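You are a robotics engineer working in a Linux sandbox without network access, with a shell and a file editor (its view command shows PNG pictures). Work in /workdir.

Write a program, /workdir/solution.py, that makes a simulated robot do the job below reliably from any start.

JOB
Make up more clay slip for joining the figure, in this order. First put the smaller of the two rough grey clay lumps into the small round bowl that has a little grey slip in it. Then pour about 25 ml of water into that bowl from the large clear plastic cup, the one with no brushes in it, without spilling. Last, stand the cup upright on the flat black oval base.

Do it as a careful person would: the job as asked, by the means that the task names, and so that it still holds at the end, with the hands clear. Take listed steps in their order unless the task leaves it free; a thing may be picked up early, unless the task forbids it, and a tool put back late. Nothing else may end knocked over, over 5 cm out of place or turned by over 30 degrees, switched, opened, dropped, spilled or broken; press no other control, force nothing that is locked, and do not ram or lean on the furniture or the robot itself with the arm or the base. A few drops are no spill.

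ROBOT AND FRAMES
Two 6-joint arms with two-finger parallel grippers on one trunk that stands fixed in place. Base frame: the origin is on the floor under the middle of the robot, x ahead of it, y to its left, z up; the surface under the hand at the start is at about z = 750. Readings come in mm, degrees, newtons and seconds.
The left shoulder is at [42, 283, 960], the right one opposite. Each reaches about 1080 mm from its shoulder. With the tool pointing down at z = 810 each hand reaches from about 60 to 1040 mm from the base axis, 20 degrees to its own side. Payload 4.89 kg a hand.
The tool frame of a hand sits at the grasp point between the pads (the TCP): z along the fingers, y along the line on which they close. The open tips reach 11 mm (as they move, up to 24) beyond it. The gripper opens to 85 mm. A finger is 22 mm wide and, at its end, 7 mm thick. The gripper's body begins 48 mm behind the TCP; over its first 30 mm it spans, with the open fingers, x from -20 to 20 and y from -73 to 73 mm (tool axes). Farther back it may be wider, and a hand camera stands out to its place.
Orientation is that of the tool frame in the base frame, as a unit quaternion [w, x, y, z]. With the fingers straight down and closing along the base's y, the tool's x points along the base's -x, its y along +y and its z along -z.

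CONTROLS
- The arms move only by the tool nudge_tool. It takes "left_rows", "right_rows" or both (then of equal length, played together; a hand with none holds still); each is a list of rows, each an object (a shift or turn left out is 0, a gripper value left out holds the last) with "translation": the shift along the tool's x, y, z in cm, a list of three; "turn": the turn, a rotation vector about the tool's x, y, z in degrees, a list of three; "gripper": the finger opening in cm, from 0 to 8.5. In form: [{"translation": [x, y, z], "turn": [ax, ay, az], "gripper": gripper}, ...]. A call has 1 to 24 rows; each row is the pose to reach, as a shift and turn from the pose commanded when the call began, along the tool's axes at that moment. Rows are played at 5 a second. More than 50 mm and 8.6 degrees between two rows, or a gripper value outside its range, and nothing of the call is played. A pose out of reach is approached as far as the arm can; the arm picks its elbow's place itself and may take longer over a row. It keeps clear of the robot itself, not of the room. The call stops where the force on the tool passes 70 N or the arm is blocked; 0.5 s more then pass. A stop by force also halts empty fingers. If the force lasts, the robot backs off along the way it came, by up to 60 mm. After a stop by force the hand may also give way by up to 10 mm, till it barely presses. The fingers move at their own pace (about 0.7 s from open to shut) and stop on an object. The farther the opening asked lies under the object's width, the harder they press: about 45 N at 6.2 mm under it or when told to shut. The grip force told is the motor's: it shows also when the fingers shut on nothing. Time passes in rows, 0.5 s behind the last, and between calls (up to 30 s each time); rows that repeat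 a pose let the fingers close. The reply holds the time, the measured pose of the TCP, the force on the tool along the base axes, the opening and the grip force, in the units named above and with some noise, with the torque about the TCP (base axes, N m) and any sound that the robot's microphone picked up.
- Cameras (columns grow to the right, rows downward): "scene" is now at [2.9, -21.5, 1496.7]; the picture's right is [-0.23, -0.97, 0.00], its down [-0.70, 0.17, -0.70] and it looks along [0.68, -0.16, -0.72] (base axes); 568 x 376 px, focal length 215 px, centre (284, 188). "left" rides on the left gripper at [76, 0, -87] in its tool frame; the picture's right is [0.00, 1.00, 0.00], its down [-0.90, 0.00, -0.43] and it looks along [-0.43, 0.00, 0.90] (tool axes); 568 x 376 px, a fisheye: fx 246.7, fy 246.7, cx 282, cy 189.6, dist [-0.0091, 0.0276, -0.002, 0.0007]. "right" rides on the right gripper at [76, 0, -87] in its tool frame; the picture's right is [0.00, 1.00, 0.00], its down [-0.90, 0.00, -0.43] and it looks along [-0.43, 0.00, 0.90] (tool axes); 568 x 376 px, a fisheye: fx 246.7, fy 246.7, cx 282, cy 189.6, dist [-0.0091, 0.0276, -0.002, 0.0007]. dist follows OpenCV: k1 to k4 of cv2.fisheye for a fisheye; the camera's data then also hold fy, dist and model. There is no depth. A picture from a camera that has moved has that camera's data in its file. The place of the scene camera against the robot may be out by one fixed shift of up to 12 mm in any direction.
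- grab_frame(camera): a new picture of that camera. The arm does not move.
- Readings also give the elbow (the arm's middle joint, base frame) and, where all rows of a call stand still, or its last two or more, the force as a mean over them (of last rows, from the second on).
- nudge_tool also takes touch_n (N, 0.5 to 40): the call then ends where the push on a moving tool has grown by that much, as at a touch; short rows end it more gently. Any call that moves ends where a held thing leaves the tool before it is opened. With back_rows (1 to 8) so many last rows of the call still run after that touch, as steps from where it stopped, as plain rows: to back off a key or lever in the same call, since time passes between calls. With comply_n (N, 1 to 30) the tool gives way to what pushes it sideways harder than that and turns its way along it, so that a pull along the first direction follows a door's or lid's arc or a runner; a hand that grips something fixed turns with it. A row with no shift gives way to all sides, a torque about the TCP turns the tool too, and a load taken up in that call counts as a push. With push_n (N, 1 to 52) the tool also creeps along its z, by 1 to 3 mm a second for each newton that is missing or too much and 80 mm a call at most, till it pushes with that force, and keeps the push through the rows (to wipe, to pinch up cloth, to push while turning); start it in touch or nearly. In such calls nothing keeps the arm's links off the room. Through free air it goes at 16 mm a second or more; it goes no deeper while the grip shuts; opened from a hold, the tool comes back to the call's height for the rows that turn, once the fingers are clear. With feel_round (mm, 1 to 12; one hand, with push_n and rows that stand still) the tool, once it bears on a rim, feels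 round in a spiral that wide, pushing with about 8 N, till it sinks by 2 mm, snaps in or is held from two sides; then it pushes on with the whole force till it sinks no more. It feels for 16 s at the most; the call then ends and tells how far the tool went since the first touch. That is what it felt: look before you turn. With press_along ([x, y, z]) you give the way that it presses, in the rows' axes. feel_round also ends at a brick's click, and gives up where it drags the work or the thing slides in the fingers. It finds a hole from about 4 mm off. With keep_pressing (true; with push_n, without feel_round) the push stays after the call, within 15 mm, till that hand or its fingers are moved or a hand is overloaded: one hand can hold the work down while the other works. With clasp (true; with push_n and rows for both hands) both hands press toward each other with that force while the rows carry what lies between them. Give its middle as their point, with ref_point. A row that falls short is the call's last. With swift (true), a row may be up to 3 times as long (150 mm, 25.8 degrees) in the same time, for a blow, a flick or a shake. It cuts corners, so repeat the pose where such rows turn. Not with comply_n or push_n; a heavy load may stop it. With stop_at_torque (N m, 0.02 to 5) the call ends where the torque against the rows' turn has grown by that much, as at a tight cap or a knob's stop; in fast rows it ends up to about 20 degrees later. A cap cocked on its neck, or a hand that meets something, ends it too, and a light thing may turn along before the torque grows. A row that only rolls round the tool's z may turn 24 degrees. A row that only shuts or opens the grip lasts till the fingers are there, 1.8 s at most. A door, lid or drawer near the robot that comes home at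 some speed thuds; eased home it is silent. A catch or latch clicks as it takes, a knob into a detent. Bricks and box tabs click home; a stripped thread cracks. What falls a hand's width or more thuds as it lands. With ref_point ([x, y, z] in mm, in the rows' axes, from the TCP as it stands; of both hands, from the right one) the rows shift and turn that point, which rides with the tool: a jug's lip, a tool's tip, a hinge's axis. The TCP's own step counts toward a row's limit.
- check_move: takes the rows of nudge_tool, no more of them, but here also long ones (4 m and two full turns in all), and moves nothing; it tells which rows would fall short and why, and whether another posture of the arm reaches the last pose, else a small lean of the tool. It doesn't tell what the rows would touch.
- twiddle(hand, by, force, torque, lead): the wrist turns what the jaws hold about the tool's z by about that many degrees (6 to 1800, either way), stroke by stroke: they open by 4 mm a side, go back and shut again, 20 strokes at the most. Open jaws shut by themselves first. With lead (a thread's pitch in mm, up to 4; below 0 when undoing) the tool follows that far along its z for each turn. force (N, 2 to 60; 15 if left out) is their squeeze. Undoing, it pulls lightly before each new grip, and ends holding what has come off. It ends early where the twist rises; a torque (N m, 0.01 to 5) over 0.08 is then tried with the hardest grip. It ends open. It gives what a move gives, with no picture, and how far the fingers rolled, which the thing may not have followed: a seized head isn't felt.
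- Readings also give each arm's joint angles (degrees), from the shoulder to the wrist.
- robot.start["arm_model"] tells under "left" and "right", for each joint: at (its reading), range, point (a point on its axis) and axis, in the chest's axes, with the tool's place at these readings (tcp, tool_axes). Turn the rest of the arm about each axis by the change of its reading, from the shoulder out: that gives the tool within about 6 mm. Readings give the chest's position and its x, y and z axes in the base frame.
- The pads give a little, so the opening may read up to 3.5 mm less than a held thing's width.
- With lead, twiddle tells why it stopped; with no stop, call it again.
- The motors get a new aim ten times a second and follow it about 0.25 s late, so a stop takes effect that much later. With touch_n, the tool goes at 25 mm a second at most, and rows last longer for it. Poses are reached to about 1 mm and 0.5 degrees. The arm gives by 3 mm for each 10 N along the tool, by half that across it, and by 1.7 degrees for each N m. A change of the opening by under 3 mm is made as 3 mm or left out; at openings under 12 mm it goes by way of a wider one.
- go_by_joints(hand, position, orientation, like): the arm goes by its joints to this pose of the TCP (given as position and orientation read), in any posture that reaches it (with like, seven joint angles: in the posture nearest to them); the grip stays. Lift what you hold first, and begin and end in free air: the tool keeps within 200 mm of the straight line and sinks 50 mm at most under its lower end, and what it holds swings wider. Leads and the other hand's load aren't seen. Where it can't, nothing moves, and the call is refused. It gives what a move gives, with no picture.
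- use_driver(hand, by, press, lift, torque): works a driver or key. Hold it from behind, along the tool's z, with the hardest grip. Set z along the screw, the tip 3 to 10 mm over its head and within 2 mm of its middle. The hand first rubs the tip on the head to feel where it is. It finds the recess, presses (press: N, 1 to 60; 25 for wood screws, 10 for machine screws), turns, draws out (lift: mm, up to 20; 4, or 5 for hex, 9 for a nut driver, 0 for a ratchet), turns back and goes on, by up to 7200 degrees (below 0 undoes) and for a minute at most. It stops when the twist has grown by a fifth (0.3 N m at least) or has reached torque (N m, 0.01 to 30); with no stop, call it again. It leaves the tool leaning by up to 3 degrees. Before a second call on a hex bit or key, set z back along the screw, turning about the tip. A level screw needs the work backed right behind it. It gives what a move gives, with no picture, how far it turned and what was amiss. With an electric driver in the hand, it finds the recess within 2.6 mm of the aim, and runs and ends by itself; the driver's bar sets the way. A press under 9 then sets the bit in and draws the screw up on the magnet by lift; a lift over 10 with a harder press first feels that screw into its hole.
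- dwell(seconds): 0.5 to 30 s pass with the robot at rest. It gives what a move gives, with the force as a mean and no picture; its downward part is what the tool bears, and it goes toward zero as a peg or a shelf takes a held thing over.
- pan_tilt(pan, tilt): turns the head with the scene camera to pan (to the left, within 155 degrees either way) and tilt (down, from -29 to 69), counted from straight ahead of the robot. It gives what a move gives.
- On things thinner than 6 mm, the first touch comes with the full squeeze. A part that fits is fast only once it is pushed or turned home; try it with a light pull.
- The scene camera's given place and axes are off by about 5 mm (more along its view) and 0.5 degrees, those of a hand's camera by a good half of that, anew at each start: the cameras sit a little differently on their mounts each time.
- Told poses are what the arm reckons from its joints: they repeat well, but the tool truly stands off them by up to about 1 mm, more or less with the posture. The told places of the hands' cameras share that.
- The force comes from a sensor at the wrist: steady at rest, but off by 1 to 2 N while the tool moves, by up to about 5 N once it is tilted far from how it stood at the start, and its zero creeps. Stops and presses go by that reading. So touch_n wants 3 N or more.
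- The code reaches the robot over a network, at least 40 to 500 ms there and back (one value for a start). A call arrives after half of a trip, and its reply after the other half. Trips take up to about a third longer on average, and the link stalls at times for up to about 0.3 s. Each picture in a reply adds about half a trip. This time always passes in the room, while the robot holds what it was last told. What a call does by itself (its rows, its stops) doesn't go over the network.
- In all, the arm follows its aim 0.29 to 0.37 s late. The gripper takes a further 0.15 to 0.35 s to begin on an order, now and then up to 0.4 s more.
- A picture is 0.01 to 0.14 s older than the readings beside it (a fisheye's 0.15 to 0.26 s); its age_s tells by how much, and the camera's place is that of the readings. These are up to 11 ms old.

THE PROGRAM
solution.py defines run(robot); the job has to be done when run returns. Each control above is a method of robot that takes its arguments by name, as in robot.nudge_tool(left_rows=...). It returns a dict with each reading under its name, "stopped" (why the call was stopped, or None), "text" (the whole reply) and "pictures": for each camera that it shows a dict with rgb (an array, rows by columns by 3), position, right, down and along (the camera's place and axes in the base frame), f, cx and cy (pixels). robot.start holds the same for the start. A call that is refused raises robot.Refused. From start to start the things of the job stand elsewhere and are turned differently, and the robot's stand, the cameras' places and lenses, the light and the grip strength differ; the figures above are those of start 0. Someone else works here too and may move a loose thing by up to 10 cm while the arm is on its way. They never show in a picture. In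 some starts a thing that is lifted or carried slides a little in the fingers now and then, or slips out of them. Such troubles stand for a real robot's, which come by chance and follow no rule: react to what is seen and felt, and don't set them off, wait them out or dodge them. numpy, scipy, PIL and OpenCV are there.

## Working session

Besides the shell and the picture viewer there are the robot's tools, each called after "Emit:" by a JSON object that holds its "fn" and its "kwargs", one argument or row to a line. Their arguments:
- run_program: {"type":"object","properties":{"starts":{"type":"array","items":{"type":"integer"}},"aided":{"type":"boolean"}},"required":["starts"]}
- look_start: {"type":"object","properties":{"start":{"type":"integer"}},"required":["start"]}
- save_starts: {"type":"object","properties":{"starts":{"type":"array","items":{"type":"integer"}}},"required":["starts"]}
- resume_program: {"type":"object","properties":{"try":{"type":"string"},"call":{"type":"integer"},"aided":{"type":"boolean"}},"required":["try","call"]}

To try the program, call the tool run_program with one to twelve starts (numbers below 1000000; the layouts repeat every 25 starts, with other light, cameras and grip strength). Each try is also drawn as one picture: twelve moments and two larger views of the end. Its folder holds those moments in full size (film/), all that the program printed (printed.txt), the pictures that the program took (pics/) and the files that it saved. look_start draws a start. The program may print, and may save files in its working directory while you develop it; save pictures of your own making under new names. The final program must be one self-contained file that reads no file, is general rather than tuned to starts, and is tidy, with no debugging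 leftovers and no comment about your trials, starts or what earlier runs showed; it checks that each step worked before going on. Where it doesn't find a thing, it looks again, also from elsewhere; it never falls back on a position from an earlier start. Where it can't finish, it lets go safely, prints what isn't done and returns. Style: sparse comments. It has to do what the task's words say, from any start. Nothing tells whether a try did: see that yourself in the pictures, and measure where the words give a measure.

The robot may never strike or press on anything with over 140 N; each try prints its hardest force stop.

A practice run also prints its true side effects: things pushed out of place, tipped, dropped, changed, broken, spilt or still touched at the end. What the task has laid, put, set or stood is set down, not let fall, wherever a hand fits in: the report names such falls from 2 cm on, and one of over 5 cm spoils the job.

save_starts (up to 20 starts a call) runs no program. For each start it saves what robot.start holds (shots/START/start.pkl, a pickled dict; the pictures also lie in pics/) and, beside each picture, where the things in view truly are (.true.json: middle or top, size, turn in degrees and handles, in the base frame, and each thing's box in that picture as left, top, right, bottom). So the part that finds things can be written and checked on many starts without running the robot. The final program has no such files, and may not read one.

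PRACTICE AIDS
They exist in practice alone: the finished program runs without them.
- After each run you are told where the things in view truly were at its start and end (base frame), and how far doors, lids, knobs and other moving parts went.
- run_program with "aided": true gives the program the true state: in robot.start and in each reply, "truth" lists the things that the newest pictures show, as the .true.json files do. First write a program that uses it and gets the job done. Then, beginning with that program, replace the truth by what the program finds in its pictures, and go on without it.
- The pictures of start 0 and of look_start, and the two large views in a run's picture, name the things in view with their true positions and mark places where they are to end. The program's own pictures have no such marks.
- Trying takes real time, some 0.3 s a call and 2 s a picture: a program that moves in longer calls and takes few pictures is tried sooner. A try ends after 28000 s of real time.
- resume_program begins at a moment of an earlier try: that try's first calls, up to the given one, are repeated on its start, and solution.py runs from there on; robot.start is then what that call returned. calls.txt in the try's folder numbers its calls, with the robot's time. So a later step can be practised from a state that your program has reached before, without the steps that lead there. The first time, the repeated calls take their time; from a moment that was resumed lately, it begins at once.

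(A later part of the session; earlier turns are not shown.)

```bash
cd /workdir; cat src/30_arm.py src/40_find.py
```

```text
# ---------------------------------------------------------------- the arms

def tip_reach(width):
    return np.interp(width, [0, 20, 40, 55, 70, 85], [24.5, 24.1, 22.4, 19.7, 16.4, 11.0])


def hand_balls(width):
    """Balls (x, y, z, radius) that cover the hand, in the tool's axes."""
    tip, half = tip_reach(width), width / 2
    finger = [(6, half + 3, tip - 6, 7), (-6, half + 3, tip - 6, 7), (0, half + 5, tip - 20, 13),
              (0, half + 11, tip - 38, 17), (0, 23 + 0.8 * half, tip - 56, 22),
              (0, 27 + 0.6 * half, -68, 24), (0, 16, -74, 29)]
    body = [(0, 0, -105, 40), (0, 0, -135, 41), (82, 0, -100, 24), (54, 0, -114, 15)]
    return np.array(finger + [(x, -y, z, r) for x, y, z, r in finger] + body, float)


class Arm:
    """Kinematics of one arm. The left one is worked out as the mirror image of the right."""
    UPPER, FORE, SIDE, WRIST, TOOL = 425.0, 392.0, 134.0, 100.0, 242.0

    def __init__(self, model, hand, chest):
        self.mirror = np.array([1.0, 1.0 if hand == "right" else -1.0, 1.0])
        self.base = np.array(model["point"][0]) + chest
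        self.low, self.high = np.array(model["range"])[[0, 1, 3, 4, 5, 6]].T

    def solve(self, P, R, flipped):
        """Joint angles for these poses; a flipped wrist rides above a level hand."""
        w = (P - self.base - self.TOOL * R[..., 2]) * self.mirror
        q1 = np.arctan2(w[:, 1], w[:, 0]) - np.arcsin(np.minimum(self.SIDE / norm(w[:, :2]), 1))
        c, s = np.cos(q1), np.sin(q1)
        (wu, _, wz), (zu, zv, zz), (xu, xv, xz) = (
            (c * v[:, 0] + s * v[:, 1], c * v[:, 1] - s * v[:, 0], v[:, 2])
            for v in (w, R[..., 2] * self.mirror, R[..., 0] * self.mirror))
        sign = -1.0 if flipped else 1.0
        q5 = sign * np.arccos(np.clip(zv, -1, 1))
        a = np.arctan2(-sign * zu, -sign * zz)
        u, z = wu - self.WRIST * np.cos(a), wz + self.WRIST * np.sin(a)
        bend = (u * u + z * z - self.UPPER ** 2 - self.FORE ** 2) / (2 * self.UPPER * self.FORE)
        q3 = np.arccos(np.clip(bend, -1, 1))
        q2 = np.arctan2(u, z) - np.arctan2(self.FORE * np.sin(q3), self.UPPER + self.FORE * np.cos(q3))
        q4 = (q2 + q3 - a + 1.33) % (2 * np.pi) - 1.33
        q6 = np.arctan2(np.sin(q5) * xv + np.cos(q5) * (np.sin(a) * xu + np.cos(a) * xz),
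                        np.sin(a) * xz - np.cos(a) * xu)
        return np.degrees(np.stack([q1, q2, q3, q4, q5, q6], -1))

    def slack(self, Q):
        """Degrees left to the nearest joint limit or singular posture."""
        limits = np.minimum(Q - self.low, self.high - Q).min(-1)
        return np.min([limits - 4, Q[:, 2] - 16, 72 - np.abs(np.abs(Q[:, 4]) - 90)], 0)

    def balls(self, Q, tool):
        """Centres (pose, ball, 3) and radii of balls that cover the arm and the tool's balls."""
        q1, q2, q3, q4, q5, q6 = np.radians(Q).T[..., None]
        out, side = heading(Q[:, 0]), heading(Q[:, 0] + 90)
        a = q2 + q3 - q4
        elbow = self.UPPER * (np.sin(q2) * out + np.cos(q2) * UP)
        wrist = elbow + self.FORE * (np.sin(q2 + q3) * out + np.cos(q2 + q3) * UP)
        e, g = np.cos(a) * out - np.sin(a) * UP, np.sin(a) * out + np.cos(a) * UP
        z = np.cos(q5) * side - np.sin(q5) * g
        x = np.sin(q6) * (np.sin(q5) * side + np.cos(q5) * g) - np.cos(q6) * e
        knee = wrist + self.SIDE * side
        hub = knee + self.WRIST * e
        links = [(0 * out - 130 * UP, 0 * out, 66, 3), (70 * side, 145 * side, 66, 2),
                 (138 * side, elbow + 138 * side, 58, 8), (elbow + 160 * side, elbow + 15 * side, 63, 4),
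                 (elbow + 7 * side, wrist + 7 * side, 46, 9), (wrist - 14 * side, knee, 44, 5),
                 (knee - 16 * e, hub, 43, 4), (hub - 16 * z, hub + 80 * z, 43, 4)]
        centres = np.stack([p + t * (q - p) for p, q, _, n in links for t in np.linspace(0, 1, n)], 1)
        radii = np.array([r for _, _, r, n in links for _ in range(n)], float)
        x, z = x * self.mirror, z * self.mirror
        axes = np.stack([x, np.cross(z, x), z], 1)
        held = (hub * self.mirror + self.TOOL * z)[:, None] + tool[:, :3] @ axes
        return (np.concatenate([centres * self.mirror, held], 1) + self.base,
                np.concatenate([radii, tool[:, 3]]))

    def own_gap(self, centres, radii):
        """Clearance of the wrist and hand from the arm's own links and from the trunk."""
        def gap(a, b):
            d = norm(centres[:, a, None] - centres[:, None, b]) - radii[a, None] - radii[None, b]
            return d.min((1, 2))

        outer = centres[:, 26:] - at_height([15, 0], self.base[2] - 190)
        deck = norm(np.maximum(np.abs(outer) - [145, 560, 27], 0))
        mast = norm(outer[..., :2] + [115, 0]) - 30
        return np.min([gap(slice(0, 13), slice(29, None)), gap(slice(17, 28), slice(39, None)),
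                       (np.minimum(deck, mast) - radii[26:]).min(1)], 0)


class Rig:
    """Moves the arms clear of the room and of each other, and takes pictures."""

    def __init__(self, robot):
        self.robot, self.state, self.room = robot, robot.start, Room()
        chest = np.array(self.state["chest position"])
        self.arms = {h: Arm(robot.start["arm_model"][h], h, chest) for h in HANDS}
        self.mounts = {camera: np.zeros(6) for camera in HANDS + ("scene",)}
        self.load = {h: np.zeros((0, 4)) for h in HANDS}

    def pose(self, hand):
        w, x, y, z = self.state[hand + "_orientation"]
        return np.array(self.state[hand + "_position"]), Rotation.from_quat([x, y, z, w]).as_matrix()

    def joints(self, hand):
        return np.array(self.state[hand + "_joint angles"])[[0, 1, 3, 4, 5, 6]]

    def flipped(self, hand):
        return self.joints(hand)[4] < 0

    def width(self, hand):
        return self.state[hand + "_gripper_width"]

    def squeeze(self, hand):
        return self.state[hand + "_grasp_force"]

    def tool(self, hand):
        return np.vstack([hand_balls(self.width(hand)), self.load[hand]])

    def body(self, hand):
        centres, radii = self.arms[hand].balls(self.joints(hand)[None], self.tool(hand))
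        return centres[0], radii

    def view(self, camera, picture):
        (left, left_radii), (right, right_radii) = self.body("left"), self.body("right")
        return View(picture, self.mounts[camera], np.vstack([left, right]), np.append(left_radii, right_radii))

    def look(self, camera):
        return self.view(camera, self.robot.grab_frame(camera=camera)["pictures"][camera])

    def gaps(self, hand, Q, tool=None):
        """The least clearance (mm) at each of these postures."""
        arm = self.arms[hand]
        centres, radii = arm.balls(Q, self.tool(hand) if tool is None else tool)
        room = (self.room.clearance(centres[:, 7:]) - radii[7:]).min(1)
        return np.minimum(room, arm.own_gap(centres, radii))

    def margins(self, hand, P, R, flipped, tool=None):
        """The clearance along a path; below zero also where the arm cannot follow it."""
        Q = self.arms[hand].solve(P, R, flipped)
        slack = self.arms[hand].slack(Q)
        slack[1:][np.abs(np.diff(Q, axis=0)).max(1) > 90] = -99
        return np.minimum(self.gaps(hand, Q, tool), np.where(slack < 0, slack - 50, 15 + 2 * slack))

    def distance(self, hand, Q, others):
        """The least gap between this arm, in any of these postures, and other balls."""
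        centres, radii = self.arms[hand].balls(Q, self.tool(hand))
        tree = cKDTree(np.reshape(others[0], (-1, 3)))
        far, index = tree.query(centres, k=6)
        return (far - others[1][index % len(others[1])] - radii[:, None]).min()

    def play(self, hand, P, R, width=None, settle=1, **options):
        """Plays these poses as rows. Returns why the arm stopped early, or None."""
        poses = list(zip(P, R)) + [(P[-1], R[-1])] * settle
        for first in range(0, len(poses), 24):
            p0, r0 = self.pose(hand)
            rows = [{"translation": ((p - p0) @ r0 / 10).tolist(),
                     "turn": Rotation.from_matrix(r0.T @ r).as_rotvec(degrees=True).tolist()}
                    for p, r in poses[first:first + 24]]
            if width is not None:
                rows[0]["gripper"] = float(width) / 10
            self.state = self.robot.nudge_tool(**{hand + "_rows": rows}, **options)
            if self.state["stopped"]:
                return self.state["stopped"]
        return None

    def slide(self, hand, p, r=None, step=12.0, turn=3.0, **options):
        """A short straight move that has been checked beforehand."""
        now = self.pose(hand)
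        P, R = path_through([now, (p, now[1] if r is None else r)], step, turn)
        return self.play(hand, P[1:], R[1:], **options)

    def grip(self, hand, width):
        p, r = self.pose(hand)
        if self.play(hand, [p], [r], width, settle=4):
            self.wait(1.0)

    def holding(self, hand):
        for _ in range(2):
            if self.squeeze(hand) < 0.8:
                self.wait(0.7)
        return self.squeeze(hand) >= 0.8

    def wait(self, seconds):
        self.state = self.robot.dwell(seconds=seconds)

    def route(self, hand, p, r):
        """Poses that lead to (p, r) in the present wrist posture, or None."""
        p0, r0 = self.pose(hand)
        base, flipped = self.arms[hand].base, self.flipped(hand)
        half_turn = spin(Rotation.from_matrix(r @ r0.T).as_rotvec(degrees=True) / 2) @ r0
        middle = (p0 + p) / 2
        outward = unit(at_height(middle - base, 0))
        routes = [[]]
        for z in (0, TABLE + 170, TABLE + 230, TABLE + 330):
            z = max(z, p0[2], p[2])
            up, over = (at_height(p0, z), r0), (at_height(p, z), r)
            routes.append([up, over])
            routes += [[up, (at_height(middle + outward * shift, z), turned), over]
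                       for turned in (half_turn, spin(UP * 180) @ half_turn) for shift in (0, -120, 120)]
        best, most = None, 0
        for via in routes:
            poses = [(p0, r0)] + via + [(p, r)]
            P, R = path_through(poses, 15)
            margins = self.margins(hand, P, R, flipped)
            # Close quarters are accepted only near the two ends.
            need = np.min([np.full(len(P), 25.0), margins[0] - 3 + 0.15 * norm(P - p0),
                           margins[-1] - 3 + 0.15 * norm(P - p)], 0)
            if margins[-1] > -3 and (margins >= need).all():
                return poses
            if margins[1:].min() > most:
                best, most = poses, margins[1:].min()
        return best

    def make_way(self, hand, Q):
        """Draws the other arm back if it is near where this one is going."""
        other = HANDS[1 - HANDS.index(hand)]
        arm = self.arms[other]
        swept = self.arms[hand].balls(Q, self.tool(hand))
        if self.distance(other, self.joints(other)[None], swept) > 45:
            return
        for angle, reach, z in itertools.product((22, 5, -15, -35, -60), (420, 330), (330, 430)):
            direction = heading(angle) * arm.mirror
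            p, r = at_height(arm.base + reach * direction, TABLE + z), downward(bearing(direction))
            if self.flipped(other):
                r = pointing(bearing(direction), 60)
            if self.distance(other, arm.solve(p[None], r[None], self.flipped(other)), swept) < 60:
                continue
            poses = self.route(other, p, r)
            if poses is not None:
                P, R = path_through(poses, 35, 7)
                if self.distance(other, arm.solve(P, R, self.flipped(other)), self.body(hand)) > 15:
                    self.run_path(other, P, R)
                    return
        raise Halt("the arms are in each other's way")

    def run_path(self, hand, P, R):
        stopped = self.play(hand, P[1:], R[1:])
        if stopped or norm(self.pose(hand)[0] - P[-1]) > 8:
            raise Halt(f"the {hand} arm did not get through: {stopped}")

    def turn_wrist(self, hand, p, r, flipped):
        """Changes the wrist's posture by joints, high above (p, r)."""
        arm = self.arms[hand]
        here, axes = self.pose(hand)
        if here[2] < TABLE + 270:
            self.travel(hand, at_height(here, TABLE + 290), axes)
        for back, z in itertools.product((0, 0.2, 0.4), (290, 370)):
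            goal = at_height(p + back * (arm.base - p), max(p[2], TABLE + z))
            q = arm.solve(goal[None], r[None], flipped)
            Q = np.linspace(self.joints(hand), q[0], 30)
            if arm.slack(q)[0] > 0 and self.gaps(hand, Q).min() > 20:
                self.make_way(hand, Q)
                try:
                    self.state = self.robot.go_by_joints(
                        hand=hand, position=goal.tolist(), like=np.insert(q[0], 2, 0).tolist(),
                        orientation=np.roll(Rotation.from_matrix(r).as_quat(), 1).tolist())
                except self.robot.Refused:
                    continue
                if self.flipped(hand) == flipped and not self.state["stopped"]:
                    return
        raise Halt(f"the {hand} wrist could not be turned over")

    def travel(self, hand, p, r, flipped=None, step=35.0, turn=7.0):
        if flipped is not None and flipped != self.flipped(hand):
            self.turn_wrist(hand, p, r, flipped)
        poses = self.route(hand, p, r)
        if poses is None:
            raise Halt(f"no clear way for the {hand} arm")
        P, R = path_through(poses, step, turn)
        self.make_way(hand, self.arms[hand].solve(P, R, self.flipped(hand)))
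        self.run_path(hand, P, R)


# ---------------------------------------------------------------- finding things

PLATE_RADIUS, PLATE_TOP = 139.0, TABLE + 54
BOWL_RING, BOWL_TOP, BOWL_FLOOR = 41.3, TABLE + 40, TABLE + 4
BASE_RADIUS, BASE_TOP = 49.0, TABLE + 9
CUP_RING, CUP_HEIGHT = 45.6, 108.0

Lump = namedtuple("Lump", "area middle top narrow")


def disc(radius, size):
    return (norm(np.indices((2 * size + 1,) * 2).transpose(1, 2, 0) - size) <= radius).astype(np.float32)


def find_turntable(views):
    """The middle of the big white plate on dark ground, or None."""
    cell = 8.0
    grid = level_grid([250, 0], PLATE_TOP, 1300, cell)
    inside = disc((PLATE_RADIUS - 14) / cell, 23)
    around = disc((PLATE_RADIUS + 42) / cell, 23) - disc((PLATE_RADIUS + 14) / cell, 23)
    total, weight = 0, 0
    for view in views:
        least = view.rgb.min(2)
        white = np.clip((least / np.percentile(least[view.free > 0], 98) - 0.45) / 0.3, 0, 1)
        white, seen = view.lay(white.astype(np.float32), grid)
        seen = (seen & (norm(grid - view.place) < 1500)).astype(np.float32)
        shares = [cv2.filter2D(seen, -1, k / k.sum()) for k in (inside, around)]
        means = [cv2.filter2D(white * seen, -1, k / k.sum()) / (share + 1e-3)
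                 for k, share in zip((inside, around), shares)]
        trust = np.clip(np.minimum(*shares) - 0.4, 0, 1)
        total, weight = total + trust * (means[0] - means[1]), weight + trust
    score = total / (weight + 0.1)
    best = np.unravel_index(score.argmax(), score.shape)
    return grid[best] if score[best] > 0.5 else None


def find_lumps(clouds, near, half, ground):
    """Knobs that rise from ground(points), largest first."""
    cell = 2.5
    grid = level_grid(near, 0, half, cell)
    layers = np.zeros((len(clouds),) + grid.shape[:2])
    for layer, cloud in zip(layers, clouds):
        index = np.round((cloud - grid[0, 0])[:, :2] / cell).astype(int)
        inside = ((index >= 0) & (index < len(grid))).all(1)
        np.maximum.at(layer, (index[inside, 1], index[inside, 0]), cloud[inside, 2])
    heights = np.ma.median(np.ma.masked_equal(layers, 0), 0).filled(0) * ((layers > 0).sum(0) >= 2)
    raised = ndimage.binary_closing(heights > ground(grid) + 14, iterations=2)
    labels, count = ndimage.label(ndimage.binary_opening(ndimage.binary_fill_holes(raised), disc(4, 4)))
    lumps = []
    for i in range(1, count + 1):
        points = grid[labels == i]
        narrow = np.linalg.eigh(np.cov(points[:, :2].T))[1][:, 0]
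        lumps.append(Lump(len(points) * cell ** 2, points.mean(0), np.percentile(heights[labels == i], 90),
                          bearing(narrow)))
    return sorted(lumps, key=lambda lump: -lump.area)


def ridges(image, sigma, faint):
    """Bright lines as complex numbers: strength from 0 to 1, and twice the angle of their normal."""
    image = blur(image, sigma)
    xx, yy, xy = (cv2.Sobel(image, -1, *order) * sigma ** 2 / 4 for order in ((2, 0), (0, 2), (1, 1)))
    skew = (yy - xx) / 2 - 1j * xy
    strength = np.maximum(np.abs(skew) - (xx + yy) / 2, 0) * (xx + yy < 0)
    return skew / (np.abs(skew) + 1e-9) * strength / (strength + faint)


def ring_spots(views, near, half, z, radius, shade, cell=2.0):
    """Likely middles of a bright level ring, best first."""
    grid = level_grid(near, z, half + radius, cell)
    size = int(radius / cell) + 4
    dy, dx = np.indices((2 * size + 1,) * 2) - size
    ring = np.exp(-0.5 * ((np.hypot(dx, dy) - radius / cell) / 0.8) ** 2)
    ring /= ring.sum()
    turn = 2 * np.arctan2(dy, dx)
    total, weight = 0, 0
    for view in views:
        image, seen = view.lay(shade(view), grid)
        lines = ridges(image, 1.1, 0.02) * seen
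        score = (cv2.filter2D(lines.real.astype(np.float32), -1, ring * np.cos(turn))
                 + cv2.filter2D(lines.imag.astype(np.float32), -1, ring * np.sin(turn)))
        share = cv2.filter2D(seen.astype(np.float32), -1, ring)
        trust = (share > 0.45) * np.clip(2 - norm(grid - view.place) / (190 * cell), 0, 1)
        total, weight = total + trust * score, weight + trust * share
    score = total / (weight + 0.4)
    peaks = (score == ndimage.maximum_filter(score, 11)) & (score > 0.1)
    return grid[peaks][np.argsort(-score[peaks])[:8]]


def line_response(view, image, points, reach, width):
    """How much like a bright line the image is, along the normals of closed curves."""
    uv = view.project(points)
    tangent = unit(np.roll(uv, -1, -2) - np.roll(uv, 1, -2))
    normal = tangent[..., ::-1] * [1, -1]
    offsets = np.arange(-reach - 4, reach + 4.25, 0.5)
    spots = uv[..., None, :] + offsets[:, None] * normal[..., None, :]
    seen = sample(view.free, spots) > 0.99
    profile = ndimage.gaussian_filter1d(sample(image, spots), 0.6, -2, mode="wrap")
    strength = np.maximum(-(2.2 * width) ** 2 * ndimage.gaussian_filter1d(profile, 2.2 * width, order=2), 0)
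    response = strength / (strength + 0.02) * ndimage.minimum_filter1d(seen, 7)
    return uv, normal, response.reshape(-1, len(offsets)), seen[..., len(offsets) // 2].ravel()


def fit_lines(views, shade, curves, x, spread, width=1.0):
    """Fits the parameters x of curves(x) to bright lines. Returns them and the share of line found."""
    x, rng = np.array(x, float), np.random.default_rng(0)
    for scale in (1.0, 0.25):
        steps, slopes, responses, seen = np.diag(spread) * scale, [], [], []
        for view in views:
            uv, normal, response, visible = line_response(view, shade(view), curves(x), 30 * width, width)
            slopes.append(np.stack([((view.project(curves(x + 0.1 * d)) - uv) * normal).sum(-1).ravel() * 20
                                    for d in steps], 1))
            responses.append(response)
            seen.append(visible)
        slopes, responses, seen = np.vstack(slopes), np.vstack(responses), np.concatenate(seen)
        rows, middle = np.arange(len(slopes)), responses.shape[1] // 2
        contrast = responses - ndimage.gaussian_filter1d(responses, 8 * width)
        mean, cover = np.zeros(len(x)), np.eye(len(x))
        for soft in np.geomspace(3.5 * scale * width, 0.5, 9):
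            tries = rng.multivariate_normal(mean, cover, 90 * len(x))
            at = np.clip(middle + tries @ slopes.T, 0, 2 * middle - 1)
            table, low = ndimage.gaussian_filter1d(contrast, soft), at.astype(int)
            score = (table[rows, low] * (low + 1 - at) + table[rows, low + 1] * (at - low)).sum(1)
            best = tries[np.argsort(0.3 * (tries ** 2).sum(1) - score)[:7 * len(x)]]
            mean, cover = best[:3].mean(0), 1.3 * np.atleast_2d(np.cov(best.T)) + 0.05 * cover
        x = x + mean @ steps
    at = np.clip(np.round(middle + slopes @ mean), 0, 2 * middle).astype(int)
    return x, (contrast[rows, at] > 0.15).sum() / max(seen.sum(), 0.4 * len(seen))


def nearest_views(views, points, count=4):
    showing = [v for v in views if v.lay(v.free, points)[1].mean() > 0.45]
    return sorted(showing, key=lambda v: norm(v.place - points.mean(0)))[:count]


def find_ring(views, near, half, z, radius, shade):
    """The middle of the level ring of this size and height that shows best, or None."""
    best, most = None, 0.7
    for spot in ring_spots(views, near, half, z, radius, shade):
        close = nearest_views(views, circle(spot, radius, 24))
        if close:
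            x, share = fit_lines(close, shade, lambda x: circle(x[:3], x[3], 72), [*spot, radius],
                                 [3, 3, 4 if len(close) > 1 else 0.1, 2])
            share -= 0.08 * max(abs(x[3] - radius) - 1, 0) + 0.03 * max(abs(x[2] - z) - 3, 0)
            if share > most:
                best, most = x[:3], share
    return best


def find_bowl(views, near, half):
    return find_ring(views, near, half, BOWL_TOP, BOWL_RING, lambda v: 0.5 * v.light + v.blue)


def find_cup(views, near, half, foot=TABLE):
    return find_ring(views, near, half, foot + CUP_HEIGHT, CUP_RING, lambda v: v.light)


def find_base(views, near, half):
    """The middle of the dark oval, or None."""
    def tone(view):
        return view.blue - 0.5 * view.light

    def edges(view):
        image = blur(tone(view), 0.8)
        return 0.2 * np.hypot(cv2.Sobel(image, -1, 1, 0), cv2.Sobel(image, -1, 0, 1))

    def oval(x, scale=1.0):
        ring = circle(0, scale, 72)
        stretch = np.array([[x[2], x[3], 0], [x[3], -x[2], 0], [0, 0, 0]])
        return at_height(x, BASE_TOP - 3) + ring * BASE_RADIUS + ring @ stretch

    best, most = None, 0.7
    for spot in ring_spots(views, near, half, BASE_TOP - 3, BASE_RADIUS, edges, 4.0):
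        close = nearest_views(views, circle(spot, BASE_RADIUS, 24), 3)
        if close:
            x, share = fit_lines(close, edges, oval, [*spot[:2], 0, 0], [3, 3, 3, 3])
            step = np.hstack([v.lay(tone(v), oval(x, 0.88))[0] - v.lay(tone(v), oval(x, 1.15))[0] for v in close])
            share -= 2 * max(0.2 - np.median(step), 0) + 0.05 * abs(norm(x[2:]) - 4)
            if share > most:
                best, most = at_height(x, BASE_TOP), share
    return best


def shift_since(views, view, point, radius):
    """How far the patch round this point has shifted since the earlier views, or None if it is gone."""
    cell, reach = 1.5, 10
    grid = level_grid(point, point[2], radius + reach * cell, cell)
    inner = (slice(reach, -reach),) * 2
    earlier = nearest_views(views, circle(point, radius, 12), 8)
    if not earlier:
        return None
    old = max(earlier, key=lambda v: unit(v.place - point) @ unit(view.place - point))
    before, now = (blur(v.lay(v.light, grid)[0], 1.2) for v in (old, view))
    match = cv2.matchTemplate(now, before[inner], cv2.TM_CCOEFF_NORMED)
    row, column = np.unravel_index(match.argmax(), match.shape)
    print("match", match.max(), column - reach, row - reach)
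    return np.array([column - reach, row - reach, 0]) * cell if match.max() > 0.6 else None


def roughness(view, point, radius):
    grid = level_grid(point, point[2], radius, 1.0)
    image = view.lay(view.light, grid)[0]
    return (blur(image, 1) - blur(image, 4))[norm(grid - point) < radius].std()
```

```bash
cd /workdir; cat src/45_cup.py; sed -n 1,260p src/50_job.py
```

```text
# ---------------------------------------------------------------- the cup and its water

def cup_radius(h):
    return 30.0 + 0.137 * h


def cavity_radius(h):
    return cup_radius(h) - 1.8


def cavity():
    """Points (mm, from the middle of the foot) that fill the cup, and the millilitres of each."""
    h, share, angle = np.meshgrid(np.linspace(3.6, CUP_HEIGHT - 0.6, 80), np.sqrt(np.arange(0.5, 24) / 24),
                                  np.arange(48) * 7.5, indexing="ij")
    angle = angle + 2.9 * np.arange(24)[:, None]
    points = heading(angle) * (share * cavity_radius(h))[..., None] + UP * h[..., None]
    volumes = np.pi * cavity_radius(h) ** 2 * (h[1, 0, 0] - h[0, 0, 0]) / 24 / 48 / 1000
    return points.reshape(-1, 3), volumes.ravel()


CAVITY, CELL_VOLUMES = cavity()


def volume_below(up, level):
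    """Millilitres under a surface, given its normal in the cup's axes and its height over the foot."""
    return CELL_VOLUMES @ np.clip((level - CAVITY @ up) / 1.3 + 0.5, 0, 1)


def capacity(tilt):
    a = np.radians(tilt)
    return volume_below(np.array([-np.sin(a), 0, np.cos(a)]),
                        CUP_HEIGHT * np.cos(a) - cavity_radius(CUP_HEIGHT) * np.sin(a))


def tilt_holding(volume):
    tilts = np.arange(96, 10, -1.0)
    return np.interp(volume, [capacity(t) for t in tilts], tilts)


def cup_balls():
    wall = [(*p, 7) for h in (6, 38, 72, 104) for p in circle(UP * h, cup_radius(h) - 5.5, 10)]
    return np.array(wall + [(0, 0, 33, 33), (0, 0, 70, 38)])


def fit_cup(view, foot, axes, spread, standing=False):
    """The cup's pose from its two rings in a close picture, and the share of them found."""
    pivot = foot + 75 * axes[:, 2]

    def pose(x):
        turned = spin(axes @ [x[3], x[4], 0]) @ axes
        return pivot + x[:3] - 75 * turned[:, 2], turned

    def rings(x):
        foot, axes = pose(x)
        oval = [1 + x[5] / 45, 1 - x[5] / 45, 1]
        return foot + np.array([circle(UP * CUP_HEIGHT, CUP_RING, 120) * oval,
                                circle(UP * 86.6, 42.0, 120) * oval]) @ axes.T

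    spreads = [spread, spread, 0.3, 0.05, 0.05, 0.05] if standing else [spread] * 5 + [0.4]
    x, share = fit_lines([view], lambda v: v.light, rings, np.zeros(6), spreads,
                         np.clip(220 / norm(view.place - pivot), 1, 2))
    return *pose(x), share


def water_line(foot, axes, levels):
    """For each level over the foot, the points where the water meets the wall."""
    up, ring = axes[2], circle(0, 1.0, 120)
    slope = cavity_radius(1) - cavity_radius(0)
    h = (levels[:, None] - cavity_radius(0) * ring @ up) / (up[2] + slope * ring @ up)
    return foot + (ring * cavity_radius(h)[..., None] + UP * h[..., None]) @ axes.T, h


def read_water(view, foot, axes):
    """Millilitres in the cup by the water's bluish edge, seen through the mouth, and how clear it is."""
    levels = np.arange(-25, 95, 0.2)
    points, h = water_line(foot, axes, levels)
    eye, local = (view.place - foot) @ axes, (points - foot) @ axes
    mouth = local + (eye - local) * ((CUP_HEIGHT - h) / (eye[2] - h))[..., None]
    seen = (norm(mouth[..., :2]) < CUP_RING - 2.5) & (h > 3) & (h < CUP_HEIGHT - 6)
    uv = view.project(points)
    normal = unit(np.roll(uv, -1, 1) - np.roll(uv, 1, 1))[..., ::-1] * [1, -1]
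    image = blur(view.blue, 0.8)
    line = sample(image, uv) - np.maximum(sample(image, uv + 3 * normal), sample(image, uv - 3 * normal))
    score = (np.tanh(line / 0.03).clip(-0.2) * seen).sum(1) / (seen.sum(1) + 12)
    best = ndimage.gaussian_filter1d(score, 1.5).argmax()
    return volume_below(axes[2], levels[best]), score[best]


# ---------------------------------------------------------------- the job

WATER = 25.0
GRIP_PITCH, GRIP_HEIGHT, GRIP_SHORT = 21.0, 57.0, 5.0


class Scout:
    """Looks round with the hand cameras and keeps track of where things are."""

    def __init__(self, rig):
        self.rig, self.room = rig, rig.room
        self.views = [rig.view(camera, picture) for camera, picture in rig.robot.start["pictures"].items()]
        self.pairs = []

    def snap(self, hand):
        view = self.rig.look(hand)
        self.pairs += [match_features(old, view) for old in self.views
                       if old.mount is view.mount and 50 < norm(old.place - view.place) < 270]
        self.views.append(view)
        return view

    def hover(self, spot, z, azimuth, hands=HANDS):
        """Brings a hand's camera over this spot, or as near as it gets. Returns the hand."""
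        rig, r = self.rig, downward(azimuth)
        hands = sorted(hands, key=lambda h: norm(rig.arms[h].base - spot))
        for back, hand in itertools.product((0, 50, 100, 160, 230), hands):
            p = at_height(spot + back * unit(rig.arms[hand].base - spot), z) - r @ CAMERA
            if rig.margins(hand, p[None], r[None], False)[0] > 25:
                rig.travel(hand, p, r, False)
                return hand
        return None

    def take_in(self, views):
        """Brings the cameras' mounts, the walls and the map up to date. Returns the new clouds."""
        for hand in HANDS:
            mount = self.rig.mounts[hand]
            calibrate(mount, [pair for pair in self.pairs if pair[0].mount is mount])
        self.room.walls = find_walls(np.vstack([triangulate(pair) for pair in self.pairs]))
        clouds = clouds_from(views)
        self.room.add(self.plate, clouds)
        return clouds

    def survey(self):
        rig = self.rig
        for hand in HANDS:
            p, r = rig.pose(hand)
            rig.travel(hand, at_height(p + [-80, 0, 0], max(p[2], TABLE + 300)), r)
            self.snap(hand)
        self.plate = find_turntable(self.views)
        for pan in (0, -45, 45, -80, 80):
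            if self.plate is None:
                rig.state = rig.robot.pan_tilt(pan=pan, tilt=42)
                self.views.append(rig.look("scene"))
                self.plate = find_turntable(self.views[-1:])
        if self.plate is None:
            raise Halt("the turntable with the clay was not found")
        self.outward, first = unit(at_height(self.plate, 0)), len(self.views)
        stations = [(10, -40), (30, -170), (110, -290), (160, -150), (170, -10), (300, -70), (290, -210)]
        for side in (1, -1):
            across = side * np.cross(UP, self.outward)
            hands = [min(HANDS, key=lambda h: norm(rig.arms[h].base - self.plate - 160 * across))]
            for i, (aside, ahead) in enumerate(stations):
                hand = self.hover(self.plate + aside * across + ahead * self.outward, TABLE + 380,
                                  bearing(self.outward) + (35 if i % 2 else -35), hands)
                if hand:
                    self.snap(hand)
        self.clouds = self.take_in(self.views[first:])
        self.plate = next(p for p in (find_turntable(self.views), self.plate) if p is not None)

    def look_round(self, spot, hands=HANDS):
        """Four pictures from above this spot."""
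        hands = [min(hands, key=lambda h: norm(self.rig.arms[h].base - spot))]
        azimuth = bearing(spot - self.rig.arms[hands[0]].base)
        ahead, aside = heading(azimuth), heading(azimuth + 90)
        views = [self.snap(hands[0]) for a, b in ((-105, -55), (-105, 55), (-10, 55), (-10, -55))
                 if self.hover(spot + a * ahead + b * aside, TABLE + 350, azimuth - 0.3 * b, hands)]
        self.clouds = self.take_in(views)
        return views

    def seek(self, name, finder, near=None):
        """Finds a thing in the pictures so far or near where it was, else from other places."""
        middle = self.plate - 120 * self.outward
        found = finder(self.views, middle, 560) if near is None else finder(self.look_round(near), near, 160)
        for turn in range(0, 360, 60):
            if found is None:
                spot = middle + 280 * heading(turn) if near is None else near + 110 * heading(turn)
                found = finder(self.look_round(spot), spot, 220)
        if found is None:
            raise Halt(f"the {name} was not found")
        return found


class Job:
    def __init__(self, robot):
        self.rig = Rig(robot)
        self.room, self.scout = self.rig.room, Scout(self.rig)
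        self.hand = None

    def get_bearings(self):
        scout = self.scout
        scout.survey()
        self.lump = self.smaller_lump()
        self.bowl = scout.seek("slip bowl", find_bowl)
        self.cup = scout.seek("clear cup", find_cup)
        self.base = scout.seek("oval base", find_base)
        self.room.mark(self.bowl, BOWL_RING + 12, TABLE)

    # ------------------------------------------------------------ the lump

    def smaller_lump(self):
        scout = self.scout

        def plate(points):
            return np.where(norm((points - scout.plate)[..., :2]) < PLATE_RADIUS + 5, PLATE_TOP, np.inf)

        for _ in range(3):
            lumps = [lump for lump in find_lumps(scout.clouds, scout.plate, 170, plate) if lump.area > 1100]
            if len(lumps) == 2 and lumps[1].area < 0.8 * lumps[0].area:
                self.room.mark(lumps[1].middle, 40, PLATE_TOP)
                return lumps[1]
            scout.look_round(scout.plate)
        raise Halt("the two clay lumps were not found")

    def find_lump_again(self, near):
        """The lump is the knob of its size that the map did not have."""
        heights = self.room.heights
        for shift in (0, 0, -90, 90):
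            self.scout.look_round(near + shift * self.scout.outward)
            self.room.heights, self.room.field = heights, None
            lumps = find_lumps(self.scout.clouds, near, 190, self.room.ground)
            lumps = [lump for lump in lumps if 0.5 < lump.area / self.lump.area < 1.5]
            if lumps:
                return min(lumps, key=lambda lump: abs(lump.area - self.lump.area))
        raise Halt("the small lump was not found again")

    def best_top_down(self, hand, p, azimuths, width, cost):
        """The axes among these that leave most room at p and above it, with their rating."""
        R = np.array([downward(a) for a in azimuths])
        margins = np.min([self.rig.margins(hand, np.array([p + UP * dz]), r[None], False, hand_balls(width))
                          for dz in (0, 30, 70) for r in R], 1).reshape(3, -1).min(0)
        rating = np.minimum(margins, 12) - cost
        return rating.max(), R[rating.argmax()]

    def take_lump(self, lump):
        """Picks the lump up. Returns the hand, or None if it has not got it."""
        rig = self.rig
        p = at_height(lump.middle, max(lump.top + 3, self.room.ground(lump.middle[None])[0] + 28))
        skews = np.array([0, -12, 12, -25, 25] * 2)
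        options = []
        for hand in HANDS:
            natural = bearing(p - rig.arms[hand].base)
            azimuths = lump.narrow + np.repeat([90, -90], 5) + skews
            cost = 0.1 * np.abs(skews) + 1 - np.cos(np.radians(azimuths - natural))
            take, r = self.best_top_down(hand, p, azimuths, 68, cost)
            put = self.release_pose(hand, r)[0]
            options.append((min(take, put) - norm(self.bowl - rig.arms[hand].base) / 500, hand, r))
        rating, hand, r = max(options, key=lambda option: option[0])
        print("lump", lump, [(round(o[0], 1), o[1], bearing(-o[2][:, 0])) for o in options])
        if rating < -12:
            raise Halt("no room to take the lump and put it into the bowl")
        rig.travel(hand, p + UP * 70, r, False)
        rig.grip(hand, 70)
        shift = shift_since(self.scout.views, rig.look(hand), at_height(p, lump.top - 12), 36)
        if shift is None or norm(shift) > 6:
            return None
        rig.slide(hand, p + UP * 30, r)
        if not rig.slide(hand, p, r, touch_n=5):
            for width in (55, 50, 45, 40, 35, 30):
                rig.grip(hand, width)
                print("grip", width, rig.width(hand), rig.squeeze(hand))
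                if rig.squeeze(hand) > 1.8:
                    rig.load[hand] = np.array([[x, 0, 15, 19] for x in (-12, 12)], float)
                    rig.slide(hand, p + UP * 30, r, step=6)
                    return hand
        self.drop_back(hand)
        return None

    def drop_back(self, hand):
        self.rig.load[hand] = np.zeros((0, 4))
        self.rig.grip(hand, 62)
        self.rig.slide(hand, self.rig.pose(hand)[0] + UP * 70)

    def release_pose(self, hand, r):
        """Rating, place and axes of the hand with its fingertips a little way inside the bowl."""
        p = at_height(self.bowl, BOWL_TOP + 7)
        turns = np.arange(-180, 180, 15)
        rating, r = self.best_top_down(hand, p, bearing(-r[:, 0]) + turns, 50, np.abs(turns) / 60)
        return rating, p, r

    def carry_lump(self, hand):
        """Carries the lump low to the bowl and lets it go there. False if it was lost on the way."""
        rig = self.rig
        for _ in range(4):
            p0, r0 = rig.pose(hand)
            _, p, r = self.release_pose(hand, r0)
            for z in PLATE_TOP + np.array([60, 80, 110, 170]):
                P, R = path_through([(p0, r0), (at_height(p0, z), r0), (at_height(p, z), r)], 12, 5)
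                if rig.margins(hand, P, R, False)[2:].min() > 6:
                    break
            rig.make_way(hand, rig.arms[hand].solve(P, R, False))
            stopped = rig.play(hand, P[1:], R[1:])
            print("carried", stopped, rig.width(hand), rig.squeeze(hand))
            if not rig.holding(hand):
                return False
            if stopped:
                continue
            view = rig.look(hand)
            seen = find_bowl([view], self.bowl, 130)
            if seen is None:
                rig.slide(hand, at_height(p, z + 90) - 50 * r[:, 0], r)
                view = rig.look(hand)
                seen = find_bowl([view], self.bowl, 150)
            print("bowl", self.bowl, seen)
            if seen is None:
                raise Halt("the bowl is no longer where it was")
            moved, self.bowl = norm((seen - self.bowl)[:2]), seen
            if moved < 6 and norm((rig.pose(hand)[0] - p)[:2]) < 5:
                break
            self.room.mark(self.bowl, BOWL_RING + 4, TABLE)
        p = at_height(self.bowl, p[2])
        rig.slide(hand, p + UP * 32, r)
        rig.slide(hand, p, r, touch_n=4)
        if not rig.holding(hand):
            return False
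        slack = rig.width(hand) + rig.squeeze(hand) / 0.6 + 2
        print("release", rig.pose(hand)[0], rig.width(hand), rig.squeeze(hand), slack)
        rig.grip(hand, slack)
        rig.load[hand] = np.zeros((0, 4))
        rig.slide(hand, rig.pose(hand)[0] + UP * 8, step=4)
        rig.grip(hand, slack + 4)
        rig.slide(hand, rig.pose(hand)[0] + UP * 60, step=6)
        return True

    def lump_in_bowl(self, hand):
        rig = self.rig
        rig.grip(hand, OPEN)
        self.scout.hover(self.bowl - 20 * self.scout.outward, TABLE + 260, bearing(self.scout.outward), [hand])
        view = rig.look(hand)
        seen = find_bowl([view], self.bowl, 130)
        self.bowl = self.scout.seek("slip bowl", find_bowl, self.bowl) if seen is None else seen
        rough = roughness(view, at_height(self.bowl, BOWL_FLOOR + 24), 20)
        print("in bowl", self.bowl, rough)
        return rough > 0.025

    def put_lump_in_bowl(self):
        lump = self.lump
        for _ in range(6):
            hand, near = self.take_lump(lump), lump.middle
            if hand:
                if not self.carry_lump(hand):
                    self.drop_back(hand)
                if self.lump_in_bowl(hand):
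                    self.room.mark(self.bowl, BOWL_RING + 3, BOWL_TOP)
                    return
                near = (near + self.bowl) / 2
            lump = self.find_lump_again(near)
        raise Halt("the lump could not be brought into the bowl")

    # ------------------------------------------------------------ holding the cup
```

```bash
cd /workdir; sed -n 260,530p src/50_job.py; cat dev/e7.py dev/rec.py dev/off.py dev/build.sh
```

```text
    def set_hold(self, foot, axes):
        """Notes how the cup sits in the hand, given its pose in the tool's axes."""
        self.hold, balls = (foot, axes), cup_balls()
        return np.c_[foot + balls[:, :3] @ axes.T, balls[:, 3]]

    def upright(self, foot, azimuth):
        """The hand's pose that holds the cup upright with its foot here."""
        r = pointing(azimuth, GRIP_PITCH)
        r = spin(np.degrees(np.cross(r @ self.hold[1][:, 2], UP))) @ r
        return foot - r @ self.hold[0], r

    def least_margin(self, hand, poses, tool=None):
        return self.rig.margins(hand, *map(np.array, zip(*poses)), True, tool).min()

    def plan_grasp(self, foot):
        """The hand and azimuth with most room to take the cup, pour from it and stand it."""
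        axes = pointing(0, GRIP_PITCH).T
        load = self.set_hold(axes @ (-UP * GRIP_HEIGHT) + [0, 0, GRIP_SHORT], axes)
        loaded, options = np.vstack([hand_balls(74), load]), []
        for hand in HANDS:
            later = min(self.plan_pour(hand, loaded)[0], self.plan_stand(hand, self.base, loaded)[0])
            natural = bearing(foot - self.rig.arms[hand].base)
            for turn in range(-120, 121, 3):
                p, r = self.upright(foot, natural + turn)
                poses = [(p - back * r[:, 2] + up * UP, r)
                         for back, up in ((0, 150), (0, 70), (0, 0), (35, 0), (70, 0), (70, 70), (70, 150))]
                room = min(self.least_margin(hand, poses, hand_balls(OPEN)), 30) - abs(turn) / 40
                options.append((room + min(later - 5, 0), hand, natural + turn))
        rating, hand, azimuth = max(options)
        print("grasp", rating, hand, azimuth, max(o for o in options if o[1] != hand))
        if rating < -3:
            raise Halt("no room to take the cup and pour from it")
        return hand, azimuth

    def reach_cup(self, hand, foot, azimuth):
        """Brings the open fingers round the cup. Returns its foot, or None if it was not there."""
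        rig = self.rig
        p, r = self.upright(foot, azimuth)
        if rig.width(hand) < OPEN - 1:
            rig.grip(hand, OPEN)
        rig.travel(hand, p - 70 * r[:, 2] + 150 * UP, r, True)
        for back, up in ((70, 90), (70, 0), (35, 0), (0, 0)):
            p = self.upright(foot, azimuth)[0] - back * r[:, 2] + up * UP
            rig.make_way(hand, rig.arms[hand].solve(p[None], r[None], True))
            touched = rig.slide(hand, p, r, **({"touch_n": 4} if back < 70 else {}))
            seen, _, share = fit_cup(rig.look(hand).unmasked(), foot, np.eye(3), 3.0, standing=True)
            print("reach", back, up, touched, seen - foot, round(share, 2))
            if touched or share < 0.6 or norm(seen - foot) > (10 if back == 70 else 3.5):
                self.withdraw(hand, 70 - back)
                return None
            foot = at_height(seen, foot[2])
        return foot

    def withdraw(self, hand, back):
        p, r = self.rig.pose(hand)
        if back:
            self.rig.slide(hand, p - back * r[:, 2], r, step=8)
        self.rig.slide(hand, at_height(p - back * r[:, 2], TABLE + 220), r, step=20)

    def squeeze_cup(self, hand):
        """Closes on the thin cup firmly enough to hold it, and no more."""
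        width = 73.0
        for _ in range(5):
            self.rig.grip(hand, 79)
            self.rig.grip(hand, width)
            force = self.rig.squeeze(hand)
            print("squeeze", width, self.rig.width(hand), force)
            if 5.5 < force < 11:
                return True
            width = max(width + np.clip((force - 8) / 3.5, -1.5, 2), 69.5)
        return False

    def take_cup(self, level=TABLE):
        rig = self.rig
        for _ in range(4):
            near = self.cup
            self.cup = self.scout.seek("clear cup", lambda *where: find_cup(*where, level), near)
            for spot in (near, self.cup):
                self.room.mark(spot, CUP_RING + 10, TABLE)
            foot = at_height(self.cup, level)
            hand, azimuth = self.plan_grasp(foot)
            foot = self.reach_cup(hand, foot, azimuth)
            if foot is None:
                continue
            if self.squeeze_cup(hand):
                p, r = rig.pose(hand)
                rig.load[hand] = self.set_hold((foot - p) @ r, r.T @ spin(UP * azimuth))
                self.hand = hand
                rig.slide(hand, p + UP * 20, r, step=4)
                if rig.holding(hand):
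                    rig.slide(hand, p + UP * 150, r)
                    self.watch_cup()
                    return
                rig.slide(hand, p, r, touch_n=4)
            self.open_on_cup(hand)
        raise Halt("the cup could not be taken")

    def open_on_cup(self, hand):
        self.rig.grip(hand, OPEN)
        self.rig.load[hand], self.hand = np.zeros((0, 4)), None
        self.withdraw(hand, 70)

    def watch_cup(self):
        """Looks how the cup sits in the fingers now. Returns the picture and the cup's pose."""
        rig, hand = self.rig, self.hand
        for spread in (2.0, 4.0, 7.0):
            if not rig.holding(hand):
                raise Halt("the cup slipped out of the fingers")
            view, (p, r) = rig.look(hand).unmasked(), rig.pose(hand)
            foot, axes, share = fit_cup(view, p + r @ self.hold[0], r @ self.hold[1], spread)
            foot, axes, share = fit_cup(view, foot, axes, 1.0)
            r0 = pointing(0, GRIP_PITCH) @ r.T
            print("  watch", round(share, 2), r0 @ (foot - p), r0 @ axes[:, 2] * 57.3, rig.squeeze(hand))
            if share > 0.75:
                rig.load[hand] = self.set_hold((foot - p) @ r, r.T @ axes)
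                break
        return view, p + r @ self.hold[0], r @ self.hold[1]

    def carry_cup(self, p, r):
        self.rig.travel(self.hand, p, r, step=20, turn=5)

    def look_past_cup(self, name, finder, near):
        """Finds a thing near where it was, with the cup held to one side of it."""
        rig, hand = self.rig, self.hand
        here, axes = rig.pose(hand)
        for height in (110, 170, 250):
            poses = [self.upright(at_height(near, TABLE + height) + heading(a + side) * (70 + 0.7 * height), a)
                     for a in bearing(axes[:, 2]) + np.arange(-90, 91, 30) for side in (-105, 105)]
            poses = [pose for pose in poses if self.least_margin(hand, [pose]) > 20]
            poses.sort(key=lambda pose: norm(pose[0] - here) + 100 * norm(pose[1][:, 2] - axes[:, 2]))
            for pose in poses[:1] + poses[-1:]:
                self.carry_cup(*pose)
                found = finder([rig.look(hand)], near, 130)
                print("past", name, near, found)
                if found is not None:
                    return found
        raise Halt(f"the {name} was not found again")

    # ------------------------------------------------------------ pouring

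    def pouring_pose(self, plan, tilt):
        """The cup tipped sideways, with its lip over the bowl."""
        azimuth, side, lift = plan
        way, (p, r) = heading(azimuth + side), self.upright(np.zeros(3), azimuth)
        tipped = spin(np.cross(UP, way) * tilt)
        lip = at_height(self.bowl - way * (8 + 40 * max(0, 1 - tilt / 55)),
                        BOWL_TOP + lift + max(3 + 140 * np.cos(np.radians(tilt + 8)), 14))
        return lip + tipped @ (p - way * CUP_RING - UP * CUP_HEIGHT), tipped @ r

    def reading_pose(self, plan, tilt=20):
        """The cup tipped forward, so that the camera looks in on the water."""
        p, r = self.pouring_pose(plan, 0)
        return p + 25 * UP - 20 * heading(plan[0]), spin(heading(plan[0] + 90) * tilt) @ r

    def plan_pour(self, hand, tool=None):
        natural, options = bearing(self.bowl - self.rig.arms[hand].base), []
        for turn, side, lift in itertools.product(range(-90, 91, 10), (-90, -75, -60, 60, 75, 90), (0, 12)):
            plan = natural + turn, side, lift
            poses = [self.reading_pose(plan)] + [self.pouring_pose(plan, t) for t in (0, 20, 40, 55, 68, 80)]
            room = min(self.least_margin(hand, poses, tool), 14)
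            options.append((room - (90 - abs(side)) / 12 - lift / 2 - abs(turn) / 60, plan))
        return max(options)

    def measure_water(self, plan):
        readings = []
        for tilt in (0, 10, 15, 20, 25, 30):
            self.rig.slide(self.hand, *self.reading_pose(plan, tilt), settle=5)
            volume, clear = read_water(*self.watch_cup())
            print("water", tilt, round(volume, 1), round(clear, 2))
            if clear > 0.2 and tilt >= 15:
                readings.append(volume)
        if not readings:
            raise Halt("the water in the cup could not be seen")
        return np.median(readings)

    def tip(self, plan, start, end, step):
        tilts = np.linspace(start, end, int(abs(end - start) / step) + 2)[1:]
        return self.rig.play(self.hand, *zip(*[self.pouring_pose(plan, t) for t in tilts]))

    def pour_to(self, plan, tilt):
        """Tips the cup this far and back. False if the bowl had moved and nothing was poured."""
        rig, hand = self.rig, self.hand
        rig.slide(hand, *self.pouring_pose(plan, 0))
        now, ready = 0, True
        for stop in (tilt - 38, tilt - 14):
            ready = not self.tip(plan, now, stop, 3)
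            now, seen = stop, find_bowl([rig.look(hand)], self.bowl, 30)
            print("bowl", stop, self.bowl, seen)
            ready = ready and seen is not None and norm((seen - self.bowl)[:2]) < 7
            if not ready:
                break
            self.bowl = seen
        if ready and not self.tip(plan, now, tilt - 7, 1.5) and not self.tip(plan, tilt - 7, tilt, 0.5):
            now = tilt
            rig.wait(4)
            rig.look(hand)
        self.tip(plan, now, 0, 3)
        return ready

    def start_pouring(self):
        rating, plan = self.plan_pour(self.hand)
        print("pour plan", rating, plan)
        if rating < -5:
            raise Halt("no room to pour")
        self.carry_cup(*self.pouring_pose(plan, 0))
        return plan

    def pour_water(self):
        """Pours in stages, and learns from each how far the cup has to be tipped."""
        plan = self.start_pouring()
        full, poured, extra = self.measure_water(plan), 0, 3.0
        for _ in range(8):
            tilt = tilt_holding(full - (WATER if poured > 3 else 0.6 * WATER)) + extra
            if not self.pour_to(plan, tilt):
                self.room.mark(self.bowl, BOWL_RING + 5, TABLE)
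                self.bowl = self.look_past_cup("slip bowl", find_bowl, self.bowl)
                self.room.mark(self.bowl, BOWL_RING + 3, BOWL_TOP)
                plan = self.start_pouring()
                continue
            poured = full - self.measure_water(plan)
            print("POUR", round(tilt, 1), "extra", round(extra, 1), "full", round(full, 1), "poured", round(poured, 1),
                  "->", round(tilt - tilt_holding(full - poured), 1))
            if poured > WATER - 2.5:
                return
            extra = tilt - tilt_holding(full - poured) if poured > 3 else extra + 1.5
        raise Halt(f"only {poured:.0f} ml of water were poured")

    # ------------------------------------------------------------ standing the cup

    def plan_stand(self, hand, foot, tool=None):
        natural, options = bearing(foot - self.rig.arms[hand].base), []
        for turn in range(-140, 141, 7):
            p, r = self.upright(foot, natural + turn)
            empty = [(p - back * r[:, 2] + up * UP, r) for back, up in ((0, 0), (35, 0), (70, 0), (70, 130))]
            room = min(self.least_margin(hand, empty, hand_balls(OPEN)),
                       self.least_margin(hand, [(p + up * UP, r) for up in (35, 120)], tool), 25)
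            options.append((room - abs(turn) / 40, natural + turn))
        return max(options)

    def set_cup_down(self, foot):
        rig, hand = self.rig, self.hand
        rating, azimuth = self.plan_stand(hand, foot)
        print("stand", rating, azimuth)
        if rating < -3:
            raise Halt("no room to stand the cup")
        self.carry_cup(*self.upright(foot + 45 * UP, azimuth))
        self.watch_cup()
        rig.look(hand)
        rig.slide(hand, *self.upright(foot + 8 * UP, azimuth), step=6)
        self.watch_cup()
        touched = rig.slide(hand, *self.upright(foot - 12 * UP, azimuth), step=1.5, touch_n=3.5)
        p, r = rig.pose(hand)
        print("down", touched, p + r @ self.hold[0] - foot, rig.state[hand + "_contact_force"], rig.squeeze(hand))
        self.open_on_cup(hand)
        self.cup = foot + CUP_HEIGHT * UP

    def stand_cup(self):
        self.base = self.look_past_cup("oval base", find_base, self.base)
        self.set_cup_down(self.base)


def run(robot):
    j=Job(Rec(robot)); t=_time.time()
    j.get_bearings()
    j.put_lump_in_bowl(); print('lump done',j.rig.state['time'])
    j.take_cup(); print('cup taken',j.rig.state['time'])
    j.pour_water(); print('poured',j.rig.state['time'])
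    j.stand_cup(); print('stood',j.rig.state['time'])
    V=j.scout.look_round(j.cup); print(find_cup(V,j.cup,150,BASE_TOP),j.base)
import pickle as _pk, time as _time
np.set_printoptions(precision=2,suppress=True,linewidth=160)
class Rec:
    def __init__(s,r):
        s._r=r; s.start=r.start; s.Refused=r.Refused; s.last=r.start; s.n=0; s.tag=''
        _pk.dump(dict(r.start),open('start.pkl','wb'))
    def __getattr__(s,name):
        f=getattr(s._r,name)
        def g(**k):
            o=f(**k)
            if name=='grab_frame':
                s.n+=1
                import sys
                fr=sys._getframe(2); tag=fr.f_code.co_name+'-'+fr.f_back.f_code.co_name
                _pk.dump(dict(camera=k['camera'],pic=o['pictures'][k['camera']],state={a:b for a,b in s.last.items() if a not in('pictures','arm_model')},truth=o.get('truth')),open(f'v{s.n:03d}_{k["camera"][0]}_{tag}.pkl'.replace('<','').replace('>',''),'wb'))
            elif name!='check_move':
                s.last=o
                if o.get('stopped') and 'as much as was asked' not in o['stopped']: print('STOP',o['time'],o['stopped'])
            return o
        return g
import sys; sys.path.insert(0,'/workdir/dev')
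from core import *; import pickle,glob,time,os
from mont import mont
np.set_printoptions(precision=2,suppress=True,linewidth=170)
class Fake: pass
def job(run):
    f=Fake(); f.start=pickle.load(open(f'/workdir/runs/{run}/start.pkl','rb')); return Job(f)
def recs(run,pat='*'):
    return [dict(pickle.load(open(p,'rb')),name=os.path.basename(p)[:-4]) for p in sorted(glob.glob(f'/workdir/runs/{run}/v[0-9]*.pkl')) if __import__('fnmatch').fnmatch(os.path.basename(p)[:-4],pat)]
def view(j,r):
    j.rig.state=r["state"]; return j.rig.view(r['camera'],r['pic'])
def surveyed(run,n=16):
    j=job(run); j.truth={}
    j.plate=find_turntable([v[0] for v in j.views.values()])
    for r in recs(run,'*add_view*')[:n]:
        v=view(j,r); h=r['camera']
        j.pairs[h]+=[match_features(o,v) for o in j.views[h] if 50<norm(o.place-v.place)<270]
        j.views[h].append(v)
        for t in r['truth'] or []: j.truth.setdefault(t['name'],np.array(t['centre']))
    return j
def hmap(j):
    H=j.room.heights
    im=cv2.applyColorMap(np.clip((H-TABLE)*1.5,0,255).astype(np.uint8),cv2.COLORMAP_TURBO)
    return im[::-1,::-1]
def rebuilt(run):
    j=job(run); sc=j.scout
    R=recs(run,'*snap*'); n=sum('survey' in r['name'] for r in R)+3
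    for r in R:
        v=view(j,r); sc.pairs+=[match_features(o,v) for o in sc.views if o.mount is v.mount and 50<norm(o.place-v.place)<270]; sc.views.append(v)
    sc.plate=find_turntable(sc.views); sc.outward=unit(at_height(sc.plate,0)); sc.take_in(sc.views[5:n]); sc.take_in(sc.views[-4:])
    j.bowl=find_bowl(sc.views[:n],sc.plate,500); j.cup=find_cup(sc.views,sc.plate,500); j.base=find_base(sc.views,sc.plate,650)
    j.room.mark(j.bowl,BOWL_RING+12,TABLE); j.room.mark(j.bowl,BOWL_RING+3,BOWL_TOP); j.room.mark(j.cup,CUP_RING+10,TABLE)
    return j
def why(j,hand,poses,tool,flipped=True):
    P,R=map(np.array,zip(*poses)); arm=j.rig.arms[hand]; Q=arm.solve(P,R,flipped); c,r=arm.balls(Q,tool)
    g=j.room.clearance(c)-r; g[:,:7]=999; i,k=np.unravel_index(g.argmin(),g.shape)
    return f'room {g.min():.0f} pose{i} ball{k-39} at {c[i,k].round()} own {arm.own_gap(c,r).min():.0f} slack {arm.slack(Q).min():.0f}'
#!/bin/bash
cd /workdir; cat src/*.py > dev/core.py; cat dev/core.py "$@" > solution.py; python3 -m py_compile solution.py
```

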